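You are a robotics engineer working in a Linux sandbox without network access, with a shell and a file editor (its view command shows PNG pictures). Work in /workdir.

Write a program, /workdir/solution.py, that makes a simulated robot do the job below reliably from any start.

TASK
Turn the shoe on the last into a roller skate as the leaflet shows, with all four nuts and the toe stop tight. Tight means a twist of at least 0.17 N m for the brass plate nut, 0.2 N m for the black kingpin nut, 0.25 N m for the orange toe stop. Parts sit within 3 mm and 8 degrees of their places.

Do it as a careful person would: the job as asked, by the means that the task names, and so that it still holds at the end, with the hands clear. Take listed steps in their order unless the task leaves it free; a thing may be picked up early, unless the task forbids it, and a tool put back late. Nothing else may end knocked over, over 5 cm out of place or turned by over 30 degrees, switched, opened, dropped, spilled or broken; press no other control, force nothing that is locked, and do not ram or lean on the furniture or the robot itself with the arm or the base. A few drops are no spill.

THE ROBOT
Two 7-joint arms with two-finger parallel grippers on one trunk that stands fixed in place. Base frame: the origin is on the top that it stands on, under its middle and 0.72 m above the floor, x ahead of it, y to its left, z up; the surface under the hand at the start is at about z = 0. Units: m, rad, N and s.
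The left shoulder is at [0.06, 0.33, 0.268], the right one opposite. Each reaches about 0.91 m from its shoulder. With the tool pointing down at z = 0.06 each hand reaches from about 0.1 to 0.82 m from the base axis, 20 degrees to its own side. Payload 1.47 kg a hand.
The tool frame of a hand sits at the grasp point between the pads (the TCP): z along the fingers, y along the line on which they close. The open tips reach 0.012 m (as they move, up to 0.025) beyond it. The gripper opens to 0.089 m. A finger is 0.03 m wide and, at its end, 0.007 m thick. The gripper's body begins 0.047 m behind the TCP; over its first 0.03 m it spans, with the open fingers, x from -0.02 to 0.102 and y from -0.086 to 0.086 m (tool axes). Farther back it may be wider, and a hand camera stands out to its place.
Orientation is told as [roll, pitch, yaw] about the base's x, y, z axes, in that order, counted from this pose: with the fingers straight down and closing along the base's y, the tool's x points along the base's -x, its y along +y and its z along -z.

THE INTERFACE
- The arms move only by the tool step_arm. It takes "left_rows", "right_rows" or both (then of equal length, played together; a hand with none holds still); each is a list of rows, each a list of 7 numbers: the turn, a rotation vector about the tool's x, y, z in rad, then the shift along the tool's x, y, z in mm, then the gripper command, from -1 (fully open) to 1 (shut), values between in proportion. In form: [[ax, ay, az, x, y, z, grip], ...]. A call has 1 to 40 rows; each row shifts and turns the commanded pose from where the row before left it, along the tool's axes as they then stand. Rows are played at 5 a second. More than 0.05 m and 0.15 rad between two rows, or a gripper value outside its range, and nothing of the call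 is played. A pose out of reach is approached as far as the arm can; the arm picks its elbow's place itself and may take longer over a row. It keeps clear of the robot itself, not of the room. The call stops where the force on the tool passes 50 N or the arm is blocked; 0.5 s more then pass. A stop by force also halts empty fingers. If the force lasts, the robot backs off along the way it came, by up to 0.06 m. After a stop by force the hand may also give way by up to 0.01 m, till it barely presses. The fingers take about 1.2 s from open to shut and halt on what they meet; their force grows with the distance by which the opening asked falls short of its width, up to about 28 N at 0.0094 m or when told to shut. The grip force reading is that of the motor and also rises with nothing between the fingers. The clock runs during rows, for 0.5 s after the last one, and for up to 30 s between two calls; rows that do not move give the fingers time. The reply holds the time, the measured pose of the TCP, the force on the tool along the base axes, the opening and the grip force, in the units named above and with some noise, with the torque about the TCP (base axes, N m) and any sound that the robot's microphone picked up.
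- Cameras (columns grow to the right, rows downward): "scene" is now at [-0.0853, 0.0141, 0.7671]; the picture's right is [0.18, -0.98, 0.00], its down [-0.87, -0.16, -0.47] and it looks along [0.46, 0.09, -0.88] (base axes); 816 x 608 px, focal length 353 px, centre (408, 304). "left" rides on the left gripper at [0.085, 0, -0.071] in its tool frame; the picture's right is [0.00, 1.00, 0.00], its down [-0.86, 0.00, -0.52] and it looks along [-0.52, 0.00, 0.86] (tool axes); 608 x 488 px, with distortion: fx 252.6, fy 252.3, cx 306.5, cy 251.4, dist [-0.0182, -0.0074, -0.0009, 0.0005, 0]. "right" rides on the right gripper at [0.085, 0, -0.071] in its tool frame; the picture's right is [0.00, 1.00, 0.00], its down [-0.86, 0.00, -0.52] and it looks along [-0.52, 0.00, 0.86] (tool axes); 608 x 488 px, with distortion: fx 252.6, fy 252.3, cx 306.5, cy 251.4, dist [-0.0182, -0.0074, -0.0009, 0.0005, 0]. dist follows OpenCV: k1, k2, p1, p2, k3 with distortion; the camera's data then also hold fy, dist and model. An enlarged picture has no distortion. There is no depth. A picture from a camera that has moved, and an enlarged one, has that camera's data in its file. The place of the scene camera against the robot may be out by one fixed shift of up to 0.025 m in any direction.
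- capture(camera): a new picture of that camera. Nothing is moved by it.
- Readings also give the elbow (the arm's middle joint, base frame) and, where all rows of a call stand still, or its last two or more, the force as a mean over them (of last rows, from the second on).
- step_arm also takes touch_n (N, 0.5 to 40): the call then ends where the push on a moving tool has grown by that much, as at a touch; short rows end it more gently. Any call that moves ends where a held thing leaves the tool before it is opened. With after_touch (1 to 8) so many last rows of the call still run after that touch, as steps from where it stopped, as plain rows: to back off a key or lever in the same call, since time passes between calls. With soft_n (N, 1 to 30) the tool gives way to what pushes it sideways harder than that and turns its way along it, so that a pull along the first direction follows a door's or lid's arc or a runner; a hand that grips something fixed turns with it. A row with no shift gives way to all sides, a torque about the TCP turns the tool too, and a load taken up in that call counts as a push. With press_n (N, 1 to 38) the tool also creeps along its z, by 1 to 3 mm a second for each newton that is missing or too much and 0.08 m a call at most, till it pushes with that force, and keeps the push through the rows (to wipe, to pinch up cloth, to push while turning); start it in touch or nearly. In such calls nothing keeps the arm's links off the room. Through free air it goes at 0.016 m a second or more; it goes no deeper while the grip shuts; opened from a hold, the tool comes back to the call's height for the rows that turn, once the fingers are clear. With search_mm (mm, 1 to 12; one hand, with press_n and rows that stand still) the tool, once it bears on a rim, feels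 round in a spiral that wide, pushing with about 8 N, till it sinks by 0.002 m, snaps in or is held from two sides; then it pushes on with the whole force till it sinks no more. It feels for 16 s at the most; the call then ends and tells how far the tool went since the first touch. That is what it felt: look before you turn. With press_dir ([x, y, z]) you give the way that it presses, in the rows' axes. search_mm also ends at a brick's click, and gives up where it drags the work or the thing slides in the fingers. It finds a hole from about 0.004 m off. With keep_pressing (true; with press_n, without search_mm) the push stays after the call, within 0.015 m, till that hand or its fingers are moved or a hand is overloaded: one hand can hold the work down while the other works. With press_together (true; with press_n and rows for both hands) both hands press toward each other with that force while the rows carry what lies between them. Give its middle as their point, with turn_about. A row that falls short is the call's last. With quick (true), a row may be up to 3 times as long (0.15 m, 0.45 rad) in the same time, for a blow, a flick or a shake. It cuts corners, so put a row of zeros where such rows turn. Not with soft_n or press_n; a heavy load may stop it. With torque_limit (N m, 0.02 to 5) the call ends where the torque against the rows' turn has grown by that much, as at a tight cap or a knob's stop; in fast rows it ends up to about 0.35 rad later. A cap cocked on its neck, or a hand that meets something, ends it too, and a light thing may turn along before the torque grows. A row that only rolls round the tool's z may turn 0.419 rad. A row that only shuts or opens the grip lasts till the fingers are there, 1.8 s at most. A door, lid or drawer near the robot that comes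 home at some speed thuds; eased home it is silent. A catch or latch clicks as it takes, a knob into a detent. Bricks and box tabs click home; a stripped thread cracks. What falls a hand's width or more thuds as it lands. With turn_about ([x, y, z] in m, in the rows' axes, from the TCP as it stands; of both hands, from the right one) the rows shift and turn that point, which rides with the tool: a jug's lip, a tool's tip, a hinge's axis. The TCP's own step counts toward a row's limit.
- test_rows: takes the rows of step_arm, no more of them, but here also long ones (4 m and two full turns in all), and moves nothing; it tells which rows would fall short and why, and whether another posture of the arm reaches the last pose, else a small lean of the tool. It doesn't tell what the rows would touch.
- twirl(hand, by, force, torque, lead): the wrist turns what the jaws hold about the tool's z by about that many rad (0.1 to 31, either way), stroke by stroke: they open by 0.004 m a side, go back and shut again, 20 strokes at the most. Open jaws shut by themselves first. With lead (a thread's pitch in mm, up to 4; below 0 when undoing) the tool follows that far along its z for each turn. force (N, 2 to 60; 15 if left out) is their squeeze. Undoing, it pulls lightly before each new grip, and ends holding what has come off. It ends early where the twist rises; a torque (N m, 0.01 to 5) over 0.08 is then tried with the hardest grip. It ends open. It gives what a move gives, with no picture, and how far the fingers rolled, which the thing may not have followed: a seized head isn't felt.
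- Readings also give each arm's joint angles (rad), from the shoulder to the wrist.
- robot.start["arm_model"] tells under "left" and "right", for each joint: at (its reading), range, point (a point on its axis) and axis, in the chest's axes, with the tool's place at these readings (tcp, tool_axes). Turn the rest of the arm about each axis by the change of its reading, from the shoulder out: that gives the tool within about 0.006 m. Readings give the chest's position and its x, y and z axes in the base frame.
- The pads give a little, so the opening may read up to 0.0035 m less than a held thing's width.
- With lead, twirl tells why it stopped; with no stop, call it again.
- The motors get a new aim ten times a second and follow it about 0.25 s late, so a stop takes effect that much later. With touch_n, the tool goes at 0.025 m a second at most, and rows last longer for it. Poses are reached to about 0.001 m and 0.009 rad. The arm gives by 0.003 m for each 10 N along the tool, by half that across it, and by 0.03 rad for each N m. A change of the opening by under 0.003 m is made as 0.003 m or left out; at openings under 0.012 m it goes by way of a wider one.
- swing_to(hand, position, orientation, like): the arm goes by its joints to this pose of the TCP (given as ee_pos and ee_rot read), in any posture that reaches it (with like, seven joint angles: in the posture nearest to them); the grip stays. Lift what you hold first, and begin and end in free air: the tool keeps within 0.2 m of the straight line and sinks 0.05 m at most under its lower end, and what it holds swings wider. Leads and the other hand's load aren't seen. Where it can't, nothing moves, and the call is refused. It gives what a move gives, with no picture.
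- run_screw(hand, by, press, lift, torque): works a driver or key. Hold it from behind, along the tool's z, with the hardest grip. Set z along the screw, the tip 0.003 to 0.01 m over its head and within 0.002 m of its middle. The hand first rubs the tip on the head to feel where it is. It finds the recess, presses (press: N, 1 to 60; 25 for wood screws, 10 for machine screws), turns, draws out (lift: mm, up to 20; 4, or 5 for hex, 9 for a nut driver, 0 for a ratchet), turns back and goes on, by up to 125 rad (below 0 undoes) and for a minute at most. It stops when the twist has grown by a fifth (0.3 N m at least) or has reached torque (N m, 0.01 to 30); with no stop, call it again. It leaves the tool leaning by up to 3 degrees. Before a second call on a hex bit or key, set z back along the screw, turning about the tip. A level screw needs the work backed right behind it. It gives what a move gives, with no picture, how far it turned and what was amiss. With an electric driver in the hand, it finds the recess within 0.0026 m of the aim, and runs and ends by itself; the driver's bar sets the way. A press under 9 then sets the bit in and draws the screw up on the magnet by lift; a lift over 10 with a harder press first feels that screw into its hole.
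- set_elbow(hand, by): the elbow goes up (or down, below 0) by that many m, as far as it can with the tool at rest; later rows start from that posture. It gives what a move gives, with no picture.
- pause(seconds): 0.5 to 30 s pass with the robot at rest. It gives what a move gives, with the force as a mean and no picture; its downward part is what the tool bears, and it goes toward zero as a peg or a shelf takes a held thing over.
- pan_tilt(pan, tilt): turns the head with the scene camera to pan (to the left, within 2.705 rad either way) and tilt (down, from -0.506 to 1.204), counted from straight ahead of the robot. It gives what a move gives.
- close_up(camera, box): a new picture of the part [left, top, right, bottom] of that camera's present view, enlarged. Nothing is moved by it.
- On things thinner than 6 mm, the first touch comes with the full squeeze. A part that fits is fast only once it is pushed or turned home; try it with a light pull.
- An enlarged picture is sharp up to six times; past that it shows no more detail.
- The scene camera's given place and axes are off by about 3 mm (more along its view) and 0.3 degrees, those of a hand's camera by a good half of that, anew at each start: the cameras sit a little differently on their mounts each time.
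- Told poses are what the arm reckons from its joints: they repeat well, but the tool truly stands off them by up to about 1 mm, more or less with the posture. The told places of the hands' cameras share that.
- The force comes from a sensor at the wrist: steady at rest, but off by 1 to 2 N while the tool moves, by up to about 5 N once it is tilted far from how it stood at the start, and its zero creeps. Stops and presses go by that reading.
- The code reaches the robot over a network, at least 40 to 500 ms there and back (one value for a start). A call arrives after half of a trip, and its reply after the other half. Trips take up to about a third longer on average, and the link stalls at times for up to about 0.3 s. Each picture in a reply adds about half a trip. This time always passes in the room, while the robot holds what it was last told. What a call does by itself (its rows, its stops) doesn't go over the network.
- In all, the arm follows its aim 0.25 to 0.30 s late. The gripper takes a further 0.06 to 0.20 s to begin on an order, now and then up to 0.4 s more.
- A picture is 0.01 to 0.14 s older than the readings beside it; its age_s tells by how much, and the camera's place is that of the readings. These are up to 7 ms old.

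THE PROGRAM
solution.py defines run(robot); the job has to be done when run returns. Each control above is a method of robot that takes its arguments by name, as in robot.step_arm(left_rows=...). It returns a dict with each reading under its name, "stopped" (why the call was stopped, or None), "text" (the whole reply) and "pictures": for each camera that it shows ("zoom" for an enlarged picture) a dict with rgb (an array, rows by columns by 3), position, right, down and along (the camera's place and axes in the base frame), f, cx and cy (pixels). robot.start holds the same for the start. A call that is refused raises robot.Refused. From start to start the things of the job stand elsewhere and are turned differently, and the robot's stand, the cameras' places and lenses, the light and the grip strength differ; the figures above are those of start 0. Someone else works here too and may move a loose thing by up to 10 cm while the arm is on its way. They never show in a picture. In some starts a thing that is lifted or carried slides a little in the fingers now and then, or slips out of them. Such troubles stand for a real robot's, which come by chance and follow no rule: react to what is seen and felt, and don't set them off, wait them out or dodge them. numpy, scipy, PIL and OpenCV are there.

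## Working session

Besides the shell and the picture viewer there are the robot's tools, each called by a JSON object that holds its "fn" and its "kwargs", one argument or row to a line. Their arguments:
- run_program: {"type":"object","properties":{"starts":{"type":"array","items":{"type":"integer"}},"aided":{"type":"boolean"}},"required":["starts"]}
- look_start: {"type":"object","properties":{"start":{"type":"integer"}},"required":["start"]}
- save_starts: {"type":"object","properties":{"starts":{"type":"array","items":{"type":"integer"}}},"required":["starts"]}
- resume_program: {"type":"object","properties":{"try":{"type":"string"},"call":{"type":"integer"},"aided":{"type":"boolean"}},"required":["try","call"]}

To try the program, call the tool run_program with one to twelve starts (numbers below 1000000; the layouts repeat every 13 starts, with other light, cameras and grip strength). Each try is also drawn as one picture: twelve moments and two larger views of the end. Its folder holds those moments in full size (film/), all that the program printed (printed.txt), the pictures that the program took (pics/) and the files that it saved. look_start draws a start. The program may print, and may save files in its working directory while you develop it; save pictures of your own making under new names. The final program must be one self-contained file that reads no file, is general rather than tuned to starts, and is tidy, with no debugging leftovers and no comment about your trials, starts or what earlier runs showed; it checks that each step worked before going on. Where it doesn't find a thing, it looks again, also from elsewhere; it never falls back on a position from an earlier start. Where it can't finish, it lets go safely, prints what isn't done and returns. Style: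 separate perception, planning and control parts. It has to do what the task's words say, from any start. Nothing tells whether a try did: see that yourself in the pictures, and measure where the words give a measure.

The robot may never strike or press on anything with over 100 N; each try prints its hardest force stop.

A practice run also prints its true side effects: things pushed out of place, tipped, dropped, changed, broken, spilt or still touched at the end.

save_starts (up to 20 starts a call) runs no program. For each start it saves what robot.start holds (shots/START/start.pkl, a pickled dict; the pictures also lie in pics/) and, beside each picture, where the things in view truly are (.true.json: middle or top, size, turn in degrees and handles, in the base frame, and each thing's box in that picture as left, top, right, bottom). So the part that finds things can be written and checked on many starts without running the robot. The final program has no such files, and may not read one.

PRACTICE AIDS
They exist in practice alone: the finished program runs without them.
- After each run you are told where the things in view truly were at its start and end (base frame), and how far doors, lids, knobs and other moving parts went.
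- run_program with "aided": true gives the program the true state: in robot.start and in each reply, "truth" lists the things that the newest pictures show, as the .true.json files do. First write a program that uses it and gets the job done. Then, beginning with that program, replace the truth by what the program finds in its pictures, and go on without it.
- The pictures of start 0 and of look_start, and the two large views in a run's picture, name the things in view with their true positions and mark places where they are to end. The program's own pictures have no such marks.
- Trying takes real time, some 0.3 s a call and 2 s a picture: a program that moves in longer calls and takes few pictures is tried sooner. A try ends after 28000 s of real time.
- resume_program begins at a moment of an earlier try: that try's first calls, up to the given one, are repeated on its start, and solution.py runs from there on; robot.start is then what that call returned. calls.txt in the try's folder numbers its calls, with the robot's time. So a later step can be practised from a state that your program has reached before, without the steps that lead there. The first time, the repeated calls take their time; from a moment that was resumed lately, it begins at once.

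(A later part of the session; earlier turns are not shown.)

```bash
cd /workdir; cat src/d_motion.py src/e_grasping.py
```

```text
# =================================================================================================
# Planning: the arm's postures, the free room, and ways through it
# =================================================================================================

WRIST = (0, 0, -247)        # in the tool's frame
CRAMPED = 240.0             # with the wrist nearer to the shoulder, the elbow may have to lean
SWIVEL = 0.95               # rad; how far it leans
TRAVEL_HEIGHT = 320.0


class Kinematics:
    """Where a seven-joint arm's tool is for given joint angles, and the other way round."""

    def __init__(self, model, chest):
        self.zero = np.array(model["at"])
        self.low, self.high = np.array(model["range"]).T
        self.points = carry(chest, 1000 * np.array(model["point"]))
        self.axes = unit(model["axis"]) @ chest[:3, :3].T
        tool = shift(*(1000 * np.array(model["tcp"])))
        tool[:3, :3] = Rotation.from_matrix(np.array(model["tool_axes"]).T).as_matrix()
        self.tool = chest @ tool
        self.shoulder = self.points[0]
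        self.sense = np.sign(self.axes[0, 2])
        self.refused = []                       # postures that the robot would not go to, once for each try

    def forward(self, joints):
        """The tool's pose, and a point on each joint's axis and its direction."""
        rotation, offset = np.eye(3), np.zeros(3)
        points, axes = np.empty((2, 7, 3))
        for i, change in enumerate(joints - self.zero):
            points[i], axes[i] = rotation @ self.points[i] + offset, rotation @ self.axes[i]
            rotation = rotation @ cv2.Rodrigues(change * self.axes[i])[0]
            offset = points[i] - rotation @ self.points[i]
        pose = shift(*offset)
        pose[:3, :3] = rotation
        return pose @ self.tool, points, axes

    def solve(self, goal, joints, keep_swivel=False):
        """The joint angles near the given ones that bring the tool to a pose, or None."""
        joints, least = np.array(joints, float), np.inf
        for count in range(25):
            pose, points, axes = self.forward(joints)
            error = np.r_[(goal - pose)[:3, 3] / 300, rotation_vector(goal @ inverse(pose))]
            if length(error) < 3e-4:
                return joints
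            if count > 5 and length(error) > 0.9 * least:
                break
            least = length(error)
            jacobian = np.vstack([np.cross(axes, pose[:3, 3] - points).T / 300, axes.T])
            jacobian[:, 2] *= not keep_swivel
            change = jacobian.T @ np.linalg.solve(jacobian @ jacobian.T + 1e-3 * np.eye(6), error)
            joints += change / max(1, np.abs(change).max() / 0.5)
            joints[:6] = np.clip(joints, self.low, self.high)[:6]
        return None

    def slack(self, joints):
        """How far the joints are from the ends of their ranges."""
        return min((joints - self.low).min(), (self.high - joints).min())

    def bearing(self, place):
        return np.arctan2(*(place - self.shoulder)[1::-1])

    def posture(self, goal, swivel=0.0):
        """Elbow-up joint angles for a tool pose that leave every joint some play, or None.

        The robot swings only to poses that it also reaches with the elbow upright.
        """
        if swivel and self.posture(goal) is None:
            return None
        bearing = self.bearing(carry(goal, WRIST))
        roll = (bearing - np.arctan2(-goal[1, 0], -goal[0, 0])) % (2 * np.pi) - np.pi
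        guess = np.array([self.sense * bearing, -0.3, 0, 2.4, 0, 1.0, self.sense * roll])
        joints = self.solve(goal, guess + swivel * np.array([-0.65, 0, 1, 0, 0.9, 0, -0.6]), keep_swivel=True)
        if joints is None or sum(np.abs(joints - other)[:6].max() < 0.08 for other in self.refused) > 1:
            return None
        joints[6] = (joints[6] + np.pi) % (2 * np.pi) - np.pi
        return joints if self.slack(joints) > 0.05 and abs(joints[4]) < 2.0 else None

    def follow(self, joints, goal):
        """The joint angles after a straight move to a pose, or None if a joint runs out."""
        start = self.forward(joints)[0]
        steps = 1 + int(gap_between(start, goal)[0] / 30)
        turning = rotation_vector(inverse(start) @ goal)
        for share in np.arange(1, steps + 1) / steps:
            place = start[:3, 3] + share * (goal - start)[:3, 3]
            after = self.solve(moved_to(start @ spin(share * turning), place), joints)
            if after is None or self.slack(after) < 0.02 or np.abs(after - joints).max() > 0.6:
                return None
            joints = after
        return joints

    def raised(self, joints, farthest=560):
        """A posture above the given one with the tool upright and the wrist rolled alike."""
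        place = place_of(self.forward(joints)[0])
        bearing = self.bearing(place)
        radius = np.clip(length((place - self.shoulder)[:2]), 260, farthest)
        place = self.shoulder * (1, 1, 0) + (radius * np.cos(bearing), radius * np.sin(bearing), TRAVEL_HEIGHT)
        yaw = bearing - np.pi - self.sense * np.clip(joints[6], -2.9, 2.9)
        return self.posture(shift(*place) @ spin(yaw * Z) @ DOWN)


def hand_boxes(opening, load=None):
    """The boxes, in the tool's frame, around the hand and what it holds."""
    boxes = hand_shape(round(opening), round(opening)).solids
    return boxes if load is None else (*boxes, Box(*zip(load.points.min(0), load.points.max(0))))


class Room:
    """Everything that one arm must keep clear of, as points, and the ground."""

    def __init__(self, arm, ground, solids):
        self.arm, self.ground = arm, ground
        self.points = np.concatenate([carry(pose, shape.skin) for shape, pose in solids])
        self.foreign = self.points[length((self.points - arm.shoulder)[:, :2]) > 90][::3]

    def height_of(self, points, margin=1.0):
        """How far the lowest of some points is above the board or the table."""
        points = points[points[:, 2] < points[:, 2].min() + BOARD_TOP]
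        return (points[:, 2] - self.ground.level(points, margin, ())).min()

    def clearance(self, boxes, tool, sweep=np.zeros(3), enough=30.0):
        """The least distance to the things from boxes on the tool, while it shifts along its axes."""
        low = np.array([box.low for box in boxes]) + np.minimum(sweep, 0)
        high = np.array([box.high for box in boxes]) + np.maximum(sweep, 0)
        points = carry(inverse(tool), self.points)
        points = points[((points > low.min(0) - enough) & (points < high.max(0) + enough)).all(1), None]
        gaps = np.maximum(np.maximum(low - points, points - high), 0)
        return np.sqrt(np.einsum("ijk,ijk->ij", gaps, gaps).min(initial=enough ** 2))

    def arm_clearance(self, joints, boxes):
        """The least distance from the hand and the forearm to anything, the ground included."""
        tool = self.arm.forward(joints)[0]
        corners = np.array([list(itertools.product(*zip(box.low, box.high))) for box in boxes]).reshape(-1, 3)
        return min(self.clearance(boxes, tool), self.link_clearance(joints), self.height_of(carry(tool, corners), 10))

    def link_clearance(self, joints):
        elbow, wrist = self.arm.forward(joints)[1][[3, 5]]
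        return length(self.foreign[:, None] - np.linspace(elbow, wrist, 5)).min() - 60

    def reach(self, *poses, swivel=0.0):
        """The posture at the first of some poses, if the tool can go on straight through the others."""
        postures = [self.arm.posture(poses[0], swivel)]
        for pose in poses[1:]:
            postures.append(None if postures[-1] is None else self.arm.follow(postures[-1], pose))
        if postures[-1] is not None and min(map(self.link_clearance, postures)) > 10:
            return postures[0]
        return None

    def sees(self, eye, target):
        """Whether nothing tall stands between an eye and a target."""
        offsets = self.points[self.points[:, 2] > target[2] + 45] - target
        line = unit(eye - target)
        offsets = offsets[offsets @ line < length(eye - target)]
        return length(np.cross(offsets, line)).min(initial=np.inf) > 16


def routes(room, start, goal, boxes):
    """Lists of postures that lead by joint moves from start to goal, the best first.

    Drawing the hand in as it rises keeps a load away from the table's edge.
    """
    def clearance(a, b):
        steps = 2 + int(max(np.abs(b - a)[:6].max() / 0.06, abs(b - a)[6] / 0.2))
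        return min(room.arm_clearance(joints, boxes) for joints in np.linspace(a, b, steps))

    wanted = min(18.0, *(0.85 * room.arm_clearance(end, boxes) for end in (start, goal)))
    up, over, drawn_in = room.arm.raised(start), room.arm.raised(goal), room.arm.raised(start, 320)
    if up is not None and drawn_in is not None and travel_time(up, drawn_in) < 0.1:
        drawn_in = None
    unrolled = None if over is None else room.arm.raised(np.r_[start[:6], over[6]])
    second_best = []
    for vias in ([], [drawn_in], [up], [over], [drawn_in, over], [up, over], [up, unrolled, over]):
        if all(via is not None for via in vias):
            route = [*vias, goal]
            least = min(clearance(a, b) for a, b in zip([start, *vias], route))
            if least >= max(wanted, 4):
                yield route
            elif least >= 4:
                second_best.append((-least, len(second_best), route))
    yield from (route for *_, route in sorted(second_best))


def way_out(room, tool, boxes):
    """Where a hand that may be under the shoe or its wheels has to draw back to, before it goes up."""
    for back in range(0, 120, 20) if tool[2, 3] < SOLE_TOP else ():
        pose = tool @ shift(z=-back)
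        if all(room.clearance(boxes, shift(z=z) @ pose, enough=3) > 1 for z in range(20, 230, 15)):
            return pose
    return tool


def travel_time(start, goal):
    return max(np.abs(goal - start)[:6].max(), 0.5 * abs(goal - start)[6])


def viewpoints(room, joints, target, height, boxes):
    """Postures from which the hand's camera looks down at a target, the handiest first."""
    for extra, aside in ((0, 0.25), (0, 0), (60, 0.1), (60, 0.4), (130, 0.1), (130, 0.45)):
        found = []
        for yaw in range(0, 360, 20):
            eye = shift(*target) @ shift(z=height + extra) @ turn(Z, yaw) @ DOWN @ shift(aside * (height + extra))
            tool = eye @ shift(*-CAMERA_PLACE)
            if room.clearance(boxes, tool) >= 22 and room.sees(place_of(eye), target):
                posture = room.reach(tool)
                if posture is not None:
                    found.append(posture)
        yield from sorted(found, key=lambda posture: travel_time(joints, posture))[:3]


def parking(arm):
    """A posture that leaves the table to the other arm."""
    bearing = 55 * np.sign(arm.shoulder[1])
    return arm.posture(shift(*arm.shoulder[:2], TRAVEL_HEIGHT) @ turn(Z, bearing) @ shift(300) @ turn(Z, 180) @ DOWN)


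def parked_shape(arm):
    """The room that a parked arm takes."""
    foot, hand = shift(*arm.shoulder[:2]), arm.forward(parking(arm))[0]
    return Shape(tube(170, 0, 205, foot), tube(285, 205, 600, foot), tube(230, -300, 30, hand), step=7)


# =================================================================================================
# Planning: how to take a part, how to bring it to its seat and where to put it down
# =================================================================================================

STEEPEST = 62.0         # the tool's tilt
HOVER = 75.0            # the gap between a carried part and the sole
RELEASE = 6.0           # how much wider the jaws go to leave a part
COCKED = 10.0           # a part that is tilted more on its pin will not slide down


@dataclass
class Grasp:
    tool: np.ndarray        # where the jaws shut
    load: Thing             # the part in the tool's frame, once they are shut
    opening: float
    cost: float
    run_up: float                   # how far the hand goes straight in
    ready: np.ndarray = None        # the posture from which it does

    @property
    def before(self):
        return self.tool @ shift(z=-self.run_up)

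    @property
    def after(self):
        return shift(z=60) @ self.tool


def squared(thing):
    """The pose of a round part, turned about its axis till its y axis lies level."""
    axis = thing.pose[:3, 2]
    heading = np.arctan2(axis[1], axis[0]) if length(axis[:2]) > 1e-3 else 0.0
    return shift(*thing.place) @ spin(heading * Z) @ turn(Y, angle_between(axis, Z))


def holds(part):
    """The ways to hold a part, as (cost, the tool's pose in the part's frame)."""
    def tool(aside=0.0, short=0.0, width=part.width):
        return DOWN @ shift(-aside, 0, part.bite - short - finger_reach(width))

    if part is PLATE:
        by_edges = [(0.0, shift(14, 0, 3) @ turn(Z, yaw) @ tool()) for yaw in (0, 180)]
        by_kingpin = [(3 - side + abs(aside) / 8,
                       shift(side * KINGPIN_X, 0, 30) @ turn(Z, yaw) @ turn(Y, lean) @ tool(aside, 0, KINGPIN_WIDTH))
                      for side in (1, -1) for yaw in (-90, 90) for lean in range(-120, 121, 10) for aside in (0, -8, 8)]
        return by_edges + by_kingpin
    if part is TRUCK:
        by_hanger = [(roll / 4, turn(Y, -roll) @ shift(y=side * 14) @ turn(Z, yaw) @ tool())
                     for roll in (0, 8) for side in (-1, 1) for yaw in (-90, 90)]
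        by_wheel = [(2.0, turn(Y, -roll) @ shift(y=side * WHEEL_Y) @ turn(Z, yaw) @ tool(0, 14, WHEEL_WIDTH))
                    for roll in range(-275, 76, 10) for side in (-1, 1) for yaw in (0, 180)]
        return by_hanger + by_wheel
    waist = 8 if part is TOE_STOP else 0
    return [(abs(lean) / 10 + off_centre + off_depth, shift(z=waist) @ turn(Y, lean) @ tool(aside, short))
            for lean in (*range(-165, 166, 15), -8, 8, -20, 20, -37, 37)
            for aside, off_centre in ((3, 0), (-4, 0.6), (10, 1.2), (-10, 1.2))
            for short, off_depth in ((0, 0), (2, 1), (-3, 0))[:3 if abs(lean) > 20 else 2]]


def grasp_poses(thing, hold):
    """The tool poses at which shutting the jaws gives a hold."""
    if thing.part not in ROUND:
        return [thing.pose @ hold]
    pose = squared(thing)
    return [pose @ turn(Z, yaw) @ hold for yaw in range(0, 360, 15)]


def seatings(room, seat, place, load, joints):
    """The (tool pose, posture above it) pairs that bring a load to rest on its pin, the best first."""
    if tilt_of(inverse(load.pose) @ DOWN) > (24 if load.part in ROUND else 12) or load.width != load.part.width:
        return
    boxes = hand_shape(round(load.width), round(load.width + RELEASE)).solids
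    now, ranked = room.arm.forward(joints)[0], []
    for yaw in range(0, 360, 15) if load.part in ROUND else [0]:
        tool = shift(z=seat.landing) @ place @ turn(Z, yaw) @ inverse(load.pose)
        gap = min(room.clearance(boxes, shift(z=z) @ tool, enough=4) for z in (0, 15))
        if gap > 0.8 or load.part not in ROUND:
            ranked.append((gap_between(now, tool)[1] / 200 - gap, yaw, tool))
    for *_, tool in sorted(ranked):
        posture = room.reach(hover_over(tool, load), tool)
        if posture is not None:
            yield tool, posture


def hover_over(tool, load):
    return shift(z=SOLE_TOP + HOVER - carry(tool, load.points)[:, 2].min()) @ tool


def lettings(load):
    """The (cost, turn, height) at which a load can be let go over level ground, so that it comes to
    lie well; the best first."""
    part = load.part
    if part in ROUND:
        upright = (0, 9) if part is TOE_STOP else (0, 11, 22, 32)
        tilts = {side * tilt for tilt in (*upright, 80, 90, 100, 170, 180) for side in (-1, 1)}
    else:
        tilts = [TRUCK_DROOP, 33, *range(10, -231, -10)] if part is TRUCK else [0, -25, 25, -108, 108]
    hand = hand_shape(round(load.width), round(load.width + 2 * RELEASE))
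    found = []
    for tilt in tilts:
        lying = turn(X if part is PLATE else Y, tilt)
        tool = lying @ inverse(load.pose)
        if tilt_of(tool @ DOWN) <= STEEPEST:
            bottom, tips = carry(lying, part.shape.skin)[:, 2].min(), carry(tool, hand.skin)[:, 2].min() - 0.7
            if tips > bottom - 2.5:
                wrong = abs(tilt - TRUCK_DROOP * (part is TRUCK))
                cost = wrong / 10 + max(bottom - tips, 0) + tilt_of(tool @ DOWN) / 25
                found.append((cost, lying, -min(bottom, tips)))
    return sorted(found, key=lambda letting: letting[0])


def put_downs(room, load, near):
    """The (tool pose, posture above it) pairs that lay a load on a free spot of the board."""
    part, ground = load.part, room.ground
    spots = carry(ground.shoe, [(x, y, FLOOR) for x in spaced(*BOARD_X, 30) for y in spaced(*BOARD_Y, 30)])
    spots = spots[ground.over(BOARD, spots, -min(part.size, 50) - 22)]
    spots = [spot for spot in spots if length((room.points - spot)[:, :2]).min() > min(part.size, 45) + 22]
    tall = room.points[room.points[:, 2] > 100]
    spots.sort(key=lambda spot: length(spot - near) + 2 * abs(length((spot - room.arm.shoulder)[:2]) - 400)
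               - 3 * min(length((tall - spot)[:, :2]).min(), 140))
    boxes = hand_boxes(load.width + 2 * RELEASE, load)
    for _, lying, height in lettings(load):
        for spot in spots[:25]:
            for yaw in range(0, 360, 30):
                tool = shift(*spot) @ shift(z=height) @ turn(Z, yaw) @ lying @ inverse(load.pose)
                if room.clearance(boxes, tool, -50 * Z) > 14:
                    posture = room.reach(shift(z=60) @ tool, tool, tool @ shift(z=-50))
                    if posture is not None:
                        yield tool, posture


def grasps(thing, wanted=None):
    """All ways to take a thing, the plainest first; those turned otherwise than wanted cost more."""
    found, run_up = [], 85 if thing.part in RINGS else 100
    for cost, hold in holds(thing.part):
        load = Thing(thing.part, inverse(hold))
        for tool in grasp_poses(thing, hold):
            tilt = angle_between(tool[:3, 2], -Z)
            if tilt <= STEEPEST and all(sum(gap_between(tool, failed)) > 10 for failed in thing.failed):
                awkward = tilt / 30 + 3 * abs(tool[2, 1])
                astray = 0 if wanted is None or gap_between(tool, wanted)[1] < 18 else 2.5
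                found += [Grasp(tool, load, load.width + play, cost + awkward + astray + tight, run_up)
                          for play, tight in ((12, 0), (7, 1.5))]
    return sorted(found, key=lambda grasp: grasp.cost)


def approach(room, grasp):
    """The posture from which the hand goes straight in to a grasp and lifts the thing, or None."""
    cramped = length(carry(grasp.tool, WRIST) - room.arm.shoulder) < CRAMPED
    while cramped and grasp.run_up < 120 and room.arm.posture(grasp.before) is None:
        grasp.run_up += 20
    poses = grasp.before, grasp.tool, grasp.after
    postures = (room.reach(*poses, swivel=swivel) for swivel in ((0, SWIVEL, -SWIVEL) if cramped else (0,)))
    return next((posture for posture in postures if posture is not None), None)


def best_grasp(room, thing, seat, place, joints, wanted=None):
    """The handiest way for one arm to take a thing for its seat, or None.

    A grasp from which the thing has to be put down and taken anew costs more.
    """
    @lru_cache(maxsize=None)
    def sequel(load):
        if next(seatings(room, seat, place, load, joints), None):
            return 0.0
        return min([5 + cost for cost, *_ in lettings(load)], default=np.inf)

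    best = None
    for grasp in grasps(thing, wanted):
        limit = np.inf if best is None else best.cost
        if grasp.cost >= limit:
            break
        if grasp.cost + sequel(grasp.load) >= limit:
            continue
        hand = hand_shape(round(grasp.load.width), round(grasp.opening))
        gap = room.clearance(hand.solids, grasp.tool, -60 * Z, enough=8)
        height = room.height_of(carry(grasp.tool, hand.skin)) if gap > 2 else 0
        grasp.cost += sequel(grasp.load) + (8 - gap) / 3 + max(2 - height, 0)
        if height > 0.6 and grasp.cost < limit:
            grasp.ready = approach(room, grasp)
            if grasp.ready is not None:
                grasp.cost += 0.3 * travel_time(joints, grasp.ready) + 2 * abs(grasp.ready[2])
                best = grasp if grasp.cost < limit else best
    return best


def grasps_on_pin(room, thing, seat, place, joints):
    """The ways to take hold of a part that is on its pin, or hangs cocked on the tip."""
    if tilt_of(thing.pose) > COCKED:
        yield from filter(None, [best_grasp(room, thing, seat, place, joints)])
    opening = thing.part.width + RELEASE * (1 if thing.part in ROUND else 2)
    for cost, hold in sorted(holds(thing.part), key=lambda choice: choice[0])[:8]:
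        load = Thing(thing.part, inverse(hold))
        ways = seatings(room, seat, moved_to(place, thing.place - seat.landing * Z), load, joints)
        yield from (Grasp(tool, load, opening, cost, 0, posture) for tool, posture in itertools.islice(ways, 2))
```

```bash
cd /workdir; cat src/f_arm.py src/g_looking.py
```

```text
# =================================================================================================
# Control: the arms
# =================================================================================================

class Arm:
    """Moves one arm and reads it, in mm and in poses."""

    def __init__(self, robot, side):
        self.robot, self.side, self.reply = robot, side, robot.start
        chest = shift(*(1000 * np.array(robot.start["chest position"])))
        chest[:3, :3] = np.array(robot.start["chest axes"]).T
        self.kinematics = Kinematics(robot.start["arm_model"][side], chest)
        self.parking, self.parked = parking(self.kinematics), parked_shape(self.kinematics)
        self.aim = self.tool                    # the commanded pose
        self.opening = self.width               # the commanded opening
        self.load = None                        # what it holds, in the tool's frame
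        self.shoe = None                        # where the shoe stands by this arm's reckoning
        self.camera_error = np.zeros(3)         # in the tool's frame
        self.tint = 1.0
        self.lens, self.lens_tool = Picture(robot.start["pictures"][side]), self.tool

    def read(self, name):
        return np.array(self.reply[f"{self.side}_{name}"], float)

    @property
    def tool(self):
        pose = shift(*(1000 * self.read("ee_pos")))
        pose[:3, :3] = Rotation.from_euler("xyz", self.read("ee_rot")).as_matrix()
        return pose @ DOWN

    @property
    def joints(self):
        return self.read("joint angles")

    @property
    def width(self):
        return 1000 * float(self.read("grip_width"))

    @property
    def roll(self):
        """The wrist's angle, counted the way that tightens."""
        return self.kinematics.sense * self.joints[6]

    def picture(self, screens=(), place=None, reach=None):
        """A picture of the hand's camera: all that it sees, or enlarged around a place."""
        if place is None:
            data = self.robot.capture(camera=self.side)["pictures"][self.side]
        else:
            corners = place + reach * np.r_[np.eye(3), -np.eye(3)]
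            pixels = self.lens.project(carry(self.lens_tool @ inverse(self.tool), corners))
            size = self.lens.size
            half = size / 2 * np.clip((np.ptp(pixels, axis=0) / size).max(), 0.17, 1)
            middle = np.clip((pixels.min(0) + pixels.max(0)) / 2, half, size - half)
            box = [int(value) for value in (*(middle - half), *(middle + half))]
            data = self.robot.close_up(camera=self.side, box=box)["pictures"]["zoom"]
        hand = hand_shape(round(self.width), round(self.width)), self.tool
        return Picture(data, self.tool[:3, :3] @ self.camera_error, self.tint, [hand, *screens])

    def check_load(self):
        if self.load is not None and self.width < self.load.width - 5:
            part, self.load = self.load.part, None
            raise Trouble(f"the {part.name} left the fingers")

    def row(self, change=np.eye(4)):
        grip = np.clip(1 - 2 * self.opening / WIDEST_OPENING, -1, 1)
        return [float(value) for value in (*rotation_vector(change), *change[:3, 3], grip)]

    def rows_to(self, goal, step=35.0, turning=0.13):
        """Rows for a straight move from the commanded pose."""
        vector = rotation_vector(inverse(self.aim) @ goal)
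        count = max(1, int(np.ceil(max(gap_between(self.aim, goal)[0] / step, length(vector) / turning))))
        poses = [moved_to(self.aim @ spin(share * vector), self.aim[:3, 3] + share * (goal - self.aim)[:3, 3])
                 for share in np.linspace(0, 1, count + 1)]
        return [self.row(inverse(a) @ b) for a, b in zip(poses, poses[1:])]

    def play(self, rows, **options):
        """Plays rows and returns why they were stopped, or None."""
        for first in range(0, len(rows), 40):
            batch = rows[first:first + 40]
            self.reply = self.robot.step_arm(**{f"{self.side}_rows": batch}, **options)
            for row in batch:
                self.aim = self.aim @ shift(*row[3:6]) @ spin(row[:3])
            if self.reply["stopped"] or "press_n" in options:
                self.aim = self.tool
            self.check_load()
            if self.reply["stopped"]:
                return self.reply["stopped"]
        return None

    def move(self, goal, step=35.0, **options):
        return self.play(self.rows_to(goal, step), **options)

    def can_reach(self, goal):
        return "fall short" not in self.robot.test_rows(**{f"{self.side}_rows": self.rows_to(goal)})["text"]

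    def settle(self, goal, within=0.7):
        """Moves to a pose and takes out what the arm's friction leaves of the way."""
        stopped = self.move(goal, 10, touch_n=7)
        for _ in range(3):
            error = (goal - self.tool)[:3, 3]
            if stopped or length(np.cross(error, goal[:3, 2])) < within:
                break
            stopped = self.move(shift(*(0.7 * error)) @ self.aim, touch_n=7)
        return stopped

    def grip(self, opening):
        if abs(opening - self.opening) > 0.5:
            self.opening = opening
            self.play([self.row()])

    def let_go(self, play=RELEASE):
        load, self.load = self.load, None
        self.grip(load.width + play)

    def swing(self, joints):
        """Goes to a posture by the joints; False if the robot will not, or takes another one."""
        goal = self.kinematics.forward(joints)[0]
        orientation = Rotation.from_matrix((goal @ DOWN)[:3, :3]).as_euler("xyz")
        try:
            self.reply = self.robot.swing_to(hand=self.side, position=(place_of(goal) / 1000).tolist(),
                                             orientation=orientation.tolist(), like=joints.tolist())
        except self.robot.Refused:
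            self.kinematics.refused.append(joints)
            return False
        self.aim = self.tool if self.reply["stopped"] else goal
        self.check_load()
        if self.reply["stopped"]:
            raise Trouble(f"the {self.side} arm was stopped on its way")
        if np.abs(self.joints - joints).max() > 0.7:
            self.move(shift(z=max(TRAVEL_HEIGHT + 100 - self.aim[2, 3], 0)) @ self.aim, 25)
            return False
        return True

    def go(self, room, posture):
        """Goes to a posture by a clear route; False if there is none that the robot will take."""
        for refusals in range(3):
            ways = routes(room, self.joints, posture, hand_boxes(self.width, self.load))
            route = next(itertools.islice(ways, refusals, None), None)
            if route is None or all(self.swing(via) for via in route):
                return route is not None
        return False


class Bench:
    """The two arms, of which one works while the other stands aside, and the scene before them."""

    def __init__(self, robot):
        self.robot = robot
        self.arms = [Arm(robot, side) for side in ("left", "right")]
        self.arm = None
        self.scene = Scene(find_shoe(robot), [arm.kinematics.shoulder for arm in self.arms])
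        self.dismissed = []                 # places that looked like a part and were none
        self.vain_searches = 0

    def room(self, arm=None, without=None):
        arm = arm or self.arm
        solids = self.scene.solids([thing for thing in self.scene.loose if thing is not without])
        return Room(arm.kinematics, self.scene.ground, [*solids, (self.other(arm).parked, np.eye(4))])

    def park(self, arm):
        if travel_time(arm.joints, arm.parking) > 0.2 and not arm.go(self.room(arm), arm.parking):
            raise Trouble(f"the {arm.side} arm finds no way out")

    def use(self, arm):
        if arm is not self.arm:
            self.park(self.other(arm))
            self.arm = arm
            self.scene.shoe = self.scene.shoe if arm.shoe is None else arm.shoe

    def other(self, arm):
        return self.arms[arm is self.arms[0]]

    def arm_for(self, place):
        return min(self.arms, key=lambda arm: abs(place[1] - arm.kinematics.shoulder[1]) - 150 * (arm is self.arm))

    def view(self, target, height):
        """Brings the camera above a target; False if it cannot get there."""
        room, arm = self.room(), self.arm
        postures = viewpoints(room, arm.joints, target, height, hand_boxes(arm.width, arm.load))
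        return any(arm.go(room, posture) for posture in itertools.islice(postures, 8))

    def close_up(self, place, part):
        """An enlarged picture of a part at a place."""
        large = [thing for thing in self.scene.loose if thing.part in LARGE and length(thing.place - place) > 25]
        return self.arm.picture(self.scene.solids(large), place, part.size + 22)


# =================================================================================================
# Control: looking
# =================================================================================================

TABLE_MIDDLE = np.array([300.0, 0.0, 0.0])
SEATED = 2.5                # a part that is less high above its seat counts as on it


def find_shoe(robot):
    """The shoe's rough pose, from the first pictures or else by turning the head."""
    def pictures():
        yield from (robot.start["pictures"][camera] for camera in ("left", "right", "scene"))
        for pan, tilt in itertools.product((0.0, 0.5, -0.5), (1.15, 0.85)):
            robot.pan_tilt(pan=pan, tilt=tilt)
            yield robot.capture(camera="scene")["pictures"]["scene"]

    for data in pictures():
        fit = find_sole(Picture(data), TABLE_MIDDLE, 220)
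        if fit.quality > 0.6:
            return fit.pose
    raise Trouble("the shoe is not to be seen")


def views_around(bench, tool, yaws):
    """Takes the tool to a pose in the skate's frame, turned by each of some yaws; yields at each."""
    arm, room = bench.arm, bench.room()
    postures = [room.reach(bench.scene.skate @ tool @ turn(Z, yaw) @ DOWN) for yaw in yaws]
    postures = sorted((posture for posture in postures if posture is not None), key=lambda posture: posture[6])
    if postures and abs(postures[-1][6] - arm.joints[6]) < abs(postures[0][6] - arm.joints[6]):
        postures.reverse()
    yield from (posture for posture in postures if arm.go(room, posture))


def measure_shoe(bench, arm):
    """Finds the studs from four sides, which also tells how the camera sits on the hand."""
    scene = bench.scene
    bench.use(arm)
    for first_yaw in (0, 30, 60):
        if not bench.view(place_of(scene.shoe), 240 + first_yaw):
            continue
        arm.tint = 1.0
        picture = arm.picture(scene.solids([]))
        tint = board_tint(picture, scene.ground)
        arm.tint = 1.0 if tint is None else tint
        picture.screens = picture.screens[:1]
        sole = find_sole(picture, place_of(scene.shoe), 45)
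        if sole.quality > 0.5 and bench.other(arm).shoe is None:
            scene.shoe = sole.pose
        sightings = []
        for _ in views_around(bench, shift(z=75), range(first_yaw, 360, 90)):
            studs = find_studs(arm.picture([], carry(scene.shoe, 9 * Z), 40), scene.shoe)
            if studs.quality > 0.45:
                sightings.append((arm.tool, studs.pose))
        if len(sightings) >= 3:
            shoe, camera_error, disagreement = calibrate(sightings)
            if disagreement < 1.3:
                scene.shoe = arm.shoe = shoe
                arm.camera_error = camera_error
                return
    raise Trouble(f"the {arm.side} camera does not make out the studs")


def measure_plate(bench):
    """Finds the plate on the sole: its holes have play, and the shoe can creep over the board."""
    scene = bench.scene
    for yaws, reach in (((90, 270), 0), ((60, 240), 20), ((120, 300), 60)):
        others = [(seat.part.shape, scene.place_for(seat)) for seat in scene.fitted[1:]]
        pictures = [bench.arm.picture(others) for _ in views_around(bench, shift(22, 0, 110 + reach), yaws)]
        start = scene.skate
        if reach and pictures:
            poses = [start @ turn(Z, yaw) for yaw in np.arange(-reach / 2, reach / 2 + 1, 2)]
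            start = search_shape(PLATE.shape, poses, pictures[-1], reach, 1.2)[0].pose
        fit = fit_shape(PLATE.shape, start, pictures, (2.5, 2.5, 0.5, 0.3, 0.3, 2), 2.5)
        if fit.quality > 0.4:
            plate = inverse(scene.shoe) @ fit.pose
            scene.plate = shift(*plate[:2, 3]) @ turn(Z, heading_of(plate))
            return
    raise Trouble("the plate is not to be seen on the sole")


def inspect(bench, parts, rough, earlier=()):
    """Takes an enlarged picture of a place; returns which of some parts lies there, and the picture."""
    picture = bench.close_up(place_of(rough), max(parts, key=lambda part: part.size))
    return identify(parts, rough, [*earlier, picture], bench.scene.ground), picture


def recheck(bench, thing, earlier=()):
    """Takes an enlarged picture of a loose thing, corrects or forgets it, and returns the picture."""
    scene = bench.scene
    parts = [part for part in RINGS if scene.wanted(part)] if thing.part in RINGS else [thing.part]
    found, picture = inspect(bench, parts, thing.rough, earlier)
    if found is not None and found.part is thing.part:
        thing.correct(found)
    else:
        scene.loose.remove(thing)
        if found is not None:
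            scene.add(found)
    return picture


def look_round(bench, least=0.11, thorough=False):
    """Takes a picture and brings what is known of the loose parts in it up to date.

    A thorough look takes in the sole as well, and trusts no earlier sighting.
    """
    scene = bench.scene
    picture = bench.arm.picture(scene.solids([]))
    fixed = list(picture.screens)
    views = [view(picture, scene.ground) for view in ((ground_view, sole_view) if thorough else (ground_view,))]

    def plain(place, radius):
        points = place + radius * np.array([X, Y, -X, -Y])
        return in_range(picture, place) and picture.shows(points).all()

    def matches(thing, rough):
        return length(picture.onto_level(thing.place, rough[2, 3]) - place_of(rough)) < 8 + thing.part.size / 4

    for kinds in (*([part] for part in LARGE), RINGS):
        parts = [part for part in kinds if scene.wanted(part)]
        if not parts:
            continue
        if kinds is RINGS:
            picture.screens += [(thing.part.shape, thing.pose) for thing in scene.loose if thing.part in LARGE]
        hints = [rough for view in views
                 for rough in (find_spots(view, least) if kinds is RINGS else find_patches(parts[0], view))]
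        for thing in list(scene.loose):
            if thing in scene.loose and thing.part in parts and plain(thing.place, 0.6 * thing.part.size):
                if thorough or not any(matches(thing, rough) for rough in hints):
                    recheck(bench, thing)
        for rough in hints:
            place = place_of(rough)
            known = any(matches(thing, rough) for thing in scene.loose if thing.part in parts)
            if not known and plain(place, 4) and all(length(place - other) > 9 for other in bench.dismissed):
                found, _ = inspect(bench, parts, rough)
                if found is not None:
                    scene.add(found)
                if found not in scene.loose:
                    bench.dismissed.append(place)
    picture.screens = fixed
    return picture


def search(bench, parts):
    """Looks over the board, then over the sole and the table too, till all of some parts are found."""
    scene = bench.scene
    for margin, height, least in ((0, 330, 0.11), (100, 260, 0.07), (60, 200, 0.04)):
        bench.dismissed = []
        xs, ys = (spaced(low - margin, high + margin, 30) for low, high in (BOARD_X, BOARD_Y))
        on_sole = [(x, y, 9) for x in spaced(-120, 150, 20) for y in (-32, 32) if margin]
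        unseen = carry(scene.shoe, [(x, y, FLOOR + 9) for x in xs for y in ys] + on_sole)
        unseen = unseen[~SHOE.holds(carry(inverse(scene.shoe), unseen)) & ~scene.trunk.holds(unseen)]
        for _ in range(18):
            if not any(scene.missing(part) for part in parts):
                return
            if len(unseen):
                crowd = (length(unseen[:, None] - unseen) < 0.4 * height).sum(1)
                handy = [1 if bench.arm_for(place) is bench.arm else 0.2 for place in unseen]
                target = unseen[np.argmax(crowd * handy / (300 + length(unseen - place_of(bench.arm.tool))))]
                bench.use(bench.arm_for(target))
                if bench.view(target, height):
                    picture = look_round(bench, least, thorough=margin > 0)
                    seen = in_range(picture, unseen) & picture.shows(unseen)
                    unseen = unseen[~(seen & (np.abs(unseen[:, 2] - target[2]) < 50))]
                unseen = unseen[length(unseen - target) > 45]


def examine(bench, thing, earlier=()):
    """Makes sure of a loose thing by an enlarged picture, and returns the picture."""
    picture = recheck(bench, thing, earlier) if thing in bench.scene.loose else None
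    if thing not in bench.scene.loose:
        raise Trouble(f"the {thing.part.name} is no longer where it was seen")
    return picture


def look_at_load(bench):
    arm = bench.arm
    picture = arm.picture([], carry(arm.tool, arm.load.place), arm.load.part.size + 14)
    arm.load = find_in_hand(arm.load, arm.tool, picture)


def look_at_pin(bench, seat):
    """The best sighting of the part on its pin, and how far above its seat that is."""
    place = bench.scene.place_for(seat)
    tip = shift(z=seat.entry - 5) @ place
    seen, height = Thing(seat.part, place, 0.0), 0.0
    at_hand = [None] if length((place_of(bench.arm.tool) - place_of(place))[:2]) < 30 else []
    for _ in itertools.chain(at_hand, views_around(bench, shift(seat.pose[0, 3], 0, 125), (0, 180))):
        found = find_on_pin(seat, place, bench.close_up(place_of(place) + seat.entry / 3 * Z, seat.part))
        if max(found.quality, seen.quality) < FAINTLY and seat.part in ROUND:
            cocked = find_on_tip(seat.part, tip, bench.close_up(place_of(tip), seat.part))
            found = cocked if cocked.quality > PLAINLY else found
        if found.quality > seen.quality:
            seen, height = found, found.place[2] - place[2, 3]
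        if height < SEATED and seen.quality > PLAINLY:
            break
    return seen, height
```

```bash
cd /workdir; cat src/h_handling.py; cat dev/debug.py
```

```text
# =================================================================================================
# Control: taking, placing and screwing
# =================================================================================================

WRIST_SWEEP = 2.6           # rad either way
PATIENCE = 10               # troubles in one step


def draw_back(bench):
    """Brings the hand out from under what overhangs it; returns why it was stopped, or None."""
    arm = bench.arm
    pose = way_out(bench.room(), arm.aim, hand_boxes(arm.width))
    return arm.move(pose, 10, touch_n=15) if gap_between(arm.aim, pose)[0] > 1 else None


def rise(bench):
    """Lifts the hand straight up till it is clear of everything; a load that is caught stays behind."""
    arm, room = bench.arm, bench.room()
    draw_back(bench)
    boxes = hand_boxes(arm.width, arm.load)
    for height in range(0, 270, 10):
        tool = shift(z=height) @ arm.aim
        if room.clearance(boxes, tool) > 25 and tool[2, 3] > 75:
            break
    if not height:
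        return
    caught = arm.load is not None and (arm.move(shift(z=10) @ arm.aim, 2, touch_n=11) or arm.move(tool, 10, touch_n=11))
    if caught:
        arm.let_go()
    if arm.move(tool, 20) or caught:
        raise Trouble(f"the {arm.side} hand met something on its way up")


def plan_grasp(bench, arm, thing, seat, wanted=None):
    return best_grasp(bench.room(arm, thing), thing, seat, bench.scene.place_for(seat), arm.joints, wanted)


def look_closely(bench, arms, thing):
    """Looks at a loose thing and at what lies around it, with the first of some arms that can;
    returns the enlarged picture."""
    for arm in arms:
        bench.use(arm)
        if bench.view(thing.place, 170 if thing.part in RINGS else 210):
            look_round(bench)
            return examine(bench, thing)
    raise Trouble(f"the {thing.part.name} cannot be looked at")


def get_ready(bench, thing, seat):
    """Brings the handier arm in front of a thing, looking at it on the way; returns the grasp."""
    arm = bench.arm_for(thing.place)
    first = look_closely(bench, (arm, bench.other(arm)), thing)
    arm = bench.arm
    grasp = plan_grasp(bench, arm, thing, seat)
    if grasp is None or grasp.cost > 7:
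        rival = plan_grasp(bench, bench.other(arm), thing, seat)
        if rival is not None and (grasp is None or rival.cost + 2 < grasp.cost):
            arm = bench.other(arm)
            first = look_closely(bench, [arm], thing)
            grasp = plan_grasp(bench, arm, thing, seat)
    seen_twice = False
    for _ in range(10):
        if grasp is None:
            break
        arm.grip(grasp.opening)
        way, angle = gap_between(arm.tool, grasp.before)
        in_front = seen_twice and way < 22 and angle < 18
        if in_front and arm.can_reach(grasp.tool):
            return grasp
        if not in_front and arm.go(bench.room(), grasp.ready):
            examine(bench, thing, [first])
            seen_twice = True
        else:
            thing.failed.append(grasp.tool)
        grasp = plan_grasp(bench, arm, thing, seat, grasp.tool)
    raise Trouble(f"there is no way to take the {thing.part.name}")


def close_on(arm, tool, load):
    """Goes straight in to a tool pose and shuts the jaws on a part."""
    part, opening = load.part, arm.opening
    stopped = arm.move(tool @ shift(z=-45), 25) or arm.settle(tool @ shift(z=-14))
    stopped = stopped or arm.move(arm.aim @ shift(z=carry(inverse(arm.tool), place_of(tool))[2]), 3, touch_n=4)
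    if stopped and gap_between(arm.tool, tool)[0] > 2.5:
        raise Trouble(f"the fingers met something on their way to the {part.name}")
    if stopped:
        arm.move(arm.aim @ shift(z=-0.7))
    arm.grip(0)
    if not -2.5 < arm.width - load.width < 3.2:
        arm.grip(opening)
        raise Trouble(f"the jaws did not get the {part.name}")
    miss = carry(inverse(arm.tool), place_of(tool)) * (1, 0, 1)
    arm.load = Thing(part, shift(*miss) @ load.pose)


def take(bench, seat):
    """Picks up a part for a seat."""
    scene, part = bench.scene, seat.part
    if scene.missing(part):
        search(bench, [part])
    if scene.missing(part):                 # nothing better turned up
        bench.vain_searches += 1
        scene.misses.clear()
    if not scene.lying(part):
        raise Trouble(f"no {part.name} is to be found")
    thing = min(scene.lying(part), key=lambda thing: (scene.setbacks(thing), -thing.quality))
    scene.misses.append(thing)
    grasp = get_ready(bench, thing, seat)
    arm = bench.arm
    try:
        close_on(arm, grasp.tool, grasp.load)
    except Trouble:
        thing.failed.append(grasp.tool)
        arm.move(grasp.before, 20)
        raise
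    scene.misses.pop()
    scene.loose.remove(thing)
    if arm.move(shift(z=15) @ arm.aim, 8, touch_n=15) or draw_back(bench) or arm.move(shift(z=45) @ arm.aim, 20):
        raise Trouble(f"the {part.name} does not come away")


def put_down(bench):
    """Lays what the hand holds on a free spot of the board."""
    arm, room = bench.arm, bench.room()
    for tool, posture in itertools.islice(put_downs(room, arm.load, place_of(arm.tool)), 12):
        if arm.go(room, posture) and arm.can_reach(tool):
            arm.move(shift(z=14) @ tool, 10, touch_n=7) or arm.move(shift(z=-2) @ tool, 3, touch_n=4)
            bench.scene.add(Thing(arm.load.part, arm.tool @ arm.load.pose))
            arm.let_go(2 * RELEASE)
            arm.move(arm.aim @ shift(z=-50), 15)
            return
    raise Trouble(f"there is no place for the {arm.load.part.name}")


def bring_over(bench, seat):
    """Carries the load above its pin; returns the tool pose at which it will come to rest on it, or
    None if it cannot go on as it is held."""
    arm, room, place = bench.arm, bench.room(), bench.scene.place_for(seat)
    for looked in (False, True, True):
        for tool, posture in itertools.islice(seatings(room, seat, place, arm.load, arm.joints), 4):
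            way, angle = gap_between(arm.tool, hover_over(tool, arm.load))
            if looked and way < 30 and angle < 25:
                return tool
            if arm.go(room, posture):
                look_at_load(bench)
                break
        else:
            break
    return None


def lower(arm, seat, tool):
    """Lowers the load down its pin, feeling for the hole where it meets a rim.

    A nut that sinks past its thread is upside down.
    """
    def left():
        return arm.tool[2, 3] - tool[2, 3]

    part, slack = seat.part, min(2.5, 0.45 * (seat.entry - seat.landing))
    def sink():
        if left() > -4:
            arm.move(shift(z=-left() - 4.5) @ arm.aim, 3, touch_n=4)

    part, slack = seat.part, min(2.5, 0.45 * (seat.entry - seat.landing))
    for _ in range(3):
        sink()
        for feeling in ({}, {"search_mm": 4}):
            if left() > slack:
                arm.play([arm.row()] * 5, press_n=6, press_dir=(-arm.tool[2, :3]).tolist(), **feeling)
                if part.twist and left() <= slack:
                    arm.move(shift(z=1.5) @ arm.aim)
                    sink()
        if left() <= -3.3:
            if part.twist:
                arm.load = Thing(part, arm.load.pose @ turn(X, 180))
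            raise Trouble(f"the {part.name} does not come to rest where it should")
        if left() <= 2.5:
            return
    if part.twist or left() > seat.entry - 6:
        raise Trouble(f"the {part.name} does not go on its pin")


def put_on(bench, seat):
    """Puts the load on its pin and lets go; False if it cannot go on as it is held."""
    arm, tool = bench.arm, bring_over(bench, seat)
    if tool is None:
        return False
    above = shift(z=seat.entry - seat.landing + 6) @ tool
    if sum(gap_between(arm.aim, hover_over(tool, arm.load))) > 6:
        arm.move(hover_over(tool, arm.load), 15)
    if arm.settle(above):
        raise Trouble(f"the {seat.part.name} met something above its pin")
    lower(arm, seat, tool)
    arm.let_go()
    return True


def take_hold_on_pin(bench, seat, seen):
    """Grips a part where it was seen on its pin."""
    arm, room = bench.arm, bench.room()
    for grasp in grasps_on_pin(room, seen, seat, bench.scene.place_for(seat), arm.joints):
        arm.grip(grasp.opening)
        if arm.go(room, grasp.ready):
            close_on(arm, grasp.tool, grasp.load)
            return
    raise Trouble(f"the {seat.name} is out of reach")


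def screw_down(bench, seat):
    """Turns the nut that the open jaws stand around, stroke by stroke, till it is tight.

    A nut that never gets tight is kept in the jaws, and taken to be upside down.
    """
    arm, part = bench.arm, seat.part
    axis = bench.scene.skate @ shift(seat.pose[0, 3], 0, seat.tips + finger_reach(part.width))

    def stroke(angle, pitch, step):
        count = max(1, int(np.ceil(abs(angle) / step)))
        return [arm.row(shift(z=pitch * angle / count / (2 * np.pi)) @ spin(angle / count * Z))] * count

    def take_anew(roll):
        arm.grip(part.width + 5)
        centred = axis @ turn(Z, heading_of(inverse(axis) @ arm.aim @ DOWN)) @ DOWN
        rows = arm.rows_to(centred, 5) + stroke(min(roll - arm.roll, 0), 0, 0.41)
        if arm.play(rows):
            raise Trouble(f"the fingers met something beside the {seat.name}")
        arm.grip(0)
        if abs(arm.width - part.width) > 2.5:
            arm.grip(part.width + 5)
            raise Trouble(f"the {seat.name} is not between the jaws")

    twist, snug = 1.35 * part.twist, False
    for _ in range(20):
        take_anew(1.0 if snug else -WRIST_SWEEP)
        if not snug:
            snug = "torque" in (arm.play(stroke(WRIST_SWEEP - arm.roll, 1.2 * PITCH, 0.41), torque_limit=0.1) or "")
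        elif "torque" in (arm.play(stroke(1.2, 0, 0.04), torque_limit=twist) or ""):
            arm.grip(part.width + 5)
            return
        else:
            twist, snug = max(twist - 0.015, 1.15 * part.twist), False
    arm.load = Thing(part, inverse(arm.tool) @ bench.scene.place_for(seat) @ turn(X, 180))
    raise Trouble(f"the {seat.name} does not get tight")


# =================================================================================================
# Control: the job
# =================================================================================================

def free_hand(bench):
    """Brings the hand clear and lays down what it holds."""
    rise(bench)
    if bench.arm.load is not None:
        put_down(bench)


def fit_part(bench, seat, on_pin):
    """Fits a loose part, or finishes the one that was seen on the pin; False if the part has to be
    laid down and taken anew."""
    if on_pin is None:
        take(bench, seat)
    else:
        take_hold_on_pin(bench, seat, on_pin)
        height = on_pin.place[2] - bench.scene.place_for(seat)[2, 3]
        if seat.part.twist and height < seat.landing + 2 and tilt_of(on_pin.pose) < COCKED:
            bench.arm.let_go()
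        else:
            rise(bench)
    if bench.arm.load is not None and not put_on(bench, seat):
        return False
    if seat.part.twist:
        screw_down(bench, seat)
    return True


def do_step(bench, seat, troubles):
    """Does one step of the leaflet and makes sure of it.

    Screwing and troubles may have shifted the plate, and after troubles the part may be on its pin.
    """
    fitted, part, on_pin = bench.scene.fitted, seat.part, None
    free_hand(bench)
    if fitted and (troubles or fitted[-1].part is PLATE or fitted[-1].part.twist):
        measure_plate(bench)
    if troubles:
        seen, height = look_at_pin(bench, seat)
        if height < SEATED and seen.quality > PLAINLY and not part.twist:
            return
        on_pin = seen if seen.quality > min(0.25 + 0.07 * troubles, 0.46) else None
    for _ in range(6):
        finished, on_pin = fit_part(bench, seat, on_pin), None
        free_hand(bench)
        if finished:
            seen, height = look_at_pin(bench, seat)
            if height < SEATED and seen.quality > FAINTLY:
                return
            raise Trouble(f"the {part.name} is not seen in its place")
    raise Trouble(f"the {part.name} does not come to lie the right way up")


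def assemble(bench):
    """Goes through the leaflet, and tries each step again where it runs into trouble."""
    scene, troubles = bench.scene, Counter()
    while scene.open_seats:
        seat = scene.open_seats[0]
        try:
            do_step(bench, seat, troubles[seat])
        except Trouble as trouble:
            print(f"{seat.name}: {trouble}")
            troubles[seat] += 1
            if troubles[seat] >= PATIENCE or bench.vain_searches > 2:
                raise Trouble(f"the {seat.name} could not be fitted") from trouble
            continue
        print(f"{seat.name}: done")
        scene.fitted.append(seat)
        if seat is TOE_TRUCK and troubles[seat]:            # in falling it may have upset the other one
            scene.fitted.remove(HEEL_TRUCK)
            troubles[HEEL_TRUCK] += 1


def run(robot):
    bench = None
    try:
        bench = Bench(robot)
        for arm in bench.arms[::-1]:
            measure_shoe(bench, arm)
            arm.grip(36)
        search(bench, (*LARGE, *RINGS))
        assemble(bench)
    except (Trouble, robot.Refused) as trouble:
        print(f"Stopped: {trouble}.")
        print("Not done: " + ", ".join(seat.name for seat in (bench.scene.open_seats if bench else LEAFLET)) + ".")
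    if bench is not None and bench.arm is not None:
        try:
            free_hand(bench)
            bench.park(bench.arm)
        except (Trouble, robot.Refused) as trouble:
            print(f"The hand is not clear: {trouble}.")


# ---------------------------------------------------------------- DEV ONLY
import builtins, time, traceback
np.set_printoptions(precision=1, suppress=True, linewidth=200)
LOG = open('log.txt', 'w'); STATE = dict(t=0, n=0, truth=[], bench=None)
def log(*a): builtins.print(f"[{STATE['n']} {STATE['t']:.0f}]", *a, file=LOG, flush=True)
def print(*a):
    log('##', *a)
    if 'done' != str(a[0])[-4:]: builtins.print(f"{STATE['t']:.0f}", *a)
TRUE_NAMES = {'brass nut':'brass plate nut','red cushion':'red truck cushion','white cushion':'white truck cushion','retainer':'cushion retainer','black nut':'black kingpin nut','green spacer':'green toe spacer','toe stop':'orange toe stop','truck':'skate truck','plate':'blue skate plate'}
def true_of(part, pose):
    c = carry(pose, (22.5, 0, 28.5) if part is PLATE else (5, 0, 0) if part is TRUCK else (0, 0, 0))
    ts = [t for t in STATE['truth'] if t['name'] == TRUE_NAMES[part.name]]
    if not ts: return ''
    t = min(ts, key=lambda t: length(1000 * np.array(t['centre']) - c))
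    return f"ERR {c - 1000 * np.array(t['centre'])} true tilt {t['tilt']} yaw {t['yaw']}"
def brief(th): return 'None' if th is None else f"{th.part.name} {th.place} tilt {tilt_of(th.pose):.0f} hd {heading_of(th.pose):.0f} q {th.quality:.2f} {true_of(th.part, th.pose)}"
class Proxy:
    def __init__(s, r): s.r = r; s.start = r.start; s.Refused = r.Refused
    def __getattr__(s, name):
        f = getattr(s.r, name)
        def call(**k):
            STATE['n'] += 1
            if STATE['t'] > STATE.get('limit', 2700): raise TimeoutError('dev time limit')
            try: r = f(**k)
            except s.Refused as e: log('  .', name, 'REFUSED', str(e)[:200]); raise
            if r.get('truth'): STATE['truth'] = r['truth']
            if 't' in r and r['t'] is not None: STATE['t'] = float(r['t'])
            if name in ('step_arm', 'swing_to'):
                side = k.get('hand') or ('left' if 'left_rows' in k else 'right')
                o = {a: (np.round(b, 2) if a != 'press_dir' else '') for a, b in k.items() if a in ('touch_n', 'press_n', 'torque_limit')}
                extra = [l[:170] for l in r['text'].split('\n') if not l.startswith(('left', 'right', 't:', 'chest', 'head', 'stopped', 'truth')) and l.strip()]
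                log('  .', name[:5], side[0], len(k.get(side + '_rows', [])), ' '.join(f'{a[:3]}{b}' for a, b in o.items()), 1000 * np.array(r[side + '_ee_pos']), np.degrees(r[side + '_ee_rot']).round(), 'F', np.array(r[side + '_ft_force']), 'Tz', r[side + '_wrist_torque'][2], 'w', round(1000 * r[side + '_grip_width'], 1), 'j7', round(r[side + '_joint angles'][6], 2), (r['stopped'] or '')[:90].replace('stopped in row', 'STOP').replace('the force on the tool changed by as much as was asked', 'touch'), *extra)
            elif name == 'test_rows':
                if 'every row is in reach' not in r['text']: log('  . test', r['text'][:250])
            else: log('  .', name, k.get('box', ''))
            return r
        return call
def spy(name, show):
    f = globals()[name]
    def g(*a, **k):
        t = time.process_time(); r = f(*a, **k); log(name, show(r, *a), f'cpu {time.process_time() - t:.1f}'); return r
    globals()[name] = g
def rel(a, b):
    d = inverse(a) @ b; return f"{d[:3, 3]} {np.degrees(rotation_vector(d))}"
spy('identify', lambda r, parts, rough, pics, g: f"{len(parts)} at {place_of(rough)} x{len(pics)} -> {brief(r)}")
spy('find_sole', lambda r, *a: f"{place_of(r.pose)} {heading_of(r.pose):.1f} q {r.quality:.2f}")
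spy('find_studs', lambda r, *a: f"{place_of(r.pose)} {heading_of(r.pose):.1f} q {r.quality:.2f}")
spy('calibrate', lambda r, *a: f"{place_of(r[0])} {heading_of(r[0]):.2f} cam {r[1]} dis {r[2]:.2f}")
spy('find_in_hand', lambda r, load, tool, p: f"{r.part.name} was {load.place} now {r.place} change {rel(load.pose, r.pose)} q {r.quality:.2f} {true_of(r.part, tool @ r.pose)}")
spy('find_on_pin', lambda r, seat, place, p: f"{seat.name} {rel(place, r.pose)} q {r.quality:.2f} {true_of(r.part, r.pose)}")
spy('find_on_tip', lambda r, part, tip, p: f"{rel(tip, r.pose)} q {r.quality:.2f} {true_of(r.part, r.pose)}")
spy('best_grasp', lambda r, room, th, *a: f"{'L' if room.arm.shoulder[1] > 0 else 'R'} {th.part.name} " + ('None' if r is None else f"c {r.cost:.1f} at {place_of(r.tool)} tilt {tilt_of(r.tool @ DOWN):.0f} lean {tilt_of(inverse(r.load.pose) @ DOWN):.0f} held {r.load.place} op {r.opening:.0f}"))
spy('measure_plate', lambda r, b: f"{place_of(b.scene.plate)} {heading_of(b.scene.plate):.2f}")
spy('search', lambda r, b, parts: f"{len(b.scene.loose)} known; missing {[p.name for p in (*LARGE, *RINGS) if b.scene.missing(p)]}")
spy('lower', lambda r, arm, seat, tool: f"{seat.name} off {place_of(arm.tool) - place_of(tool)}")
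spy('look_at_pin', lambda r, b, seat: f'{seat.name} h {r[1]:.1f} q {r[0].quality:.2f}')
_run = run
def run(robot):
    try: _run(Proxy(robot))
    except Exception: log(traceback.format_exc()); builtins.print(traceback.format_exc()[-900:])
    builtins.print('end', STATE['t'], 'cpu', round(time.process_time()))
```

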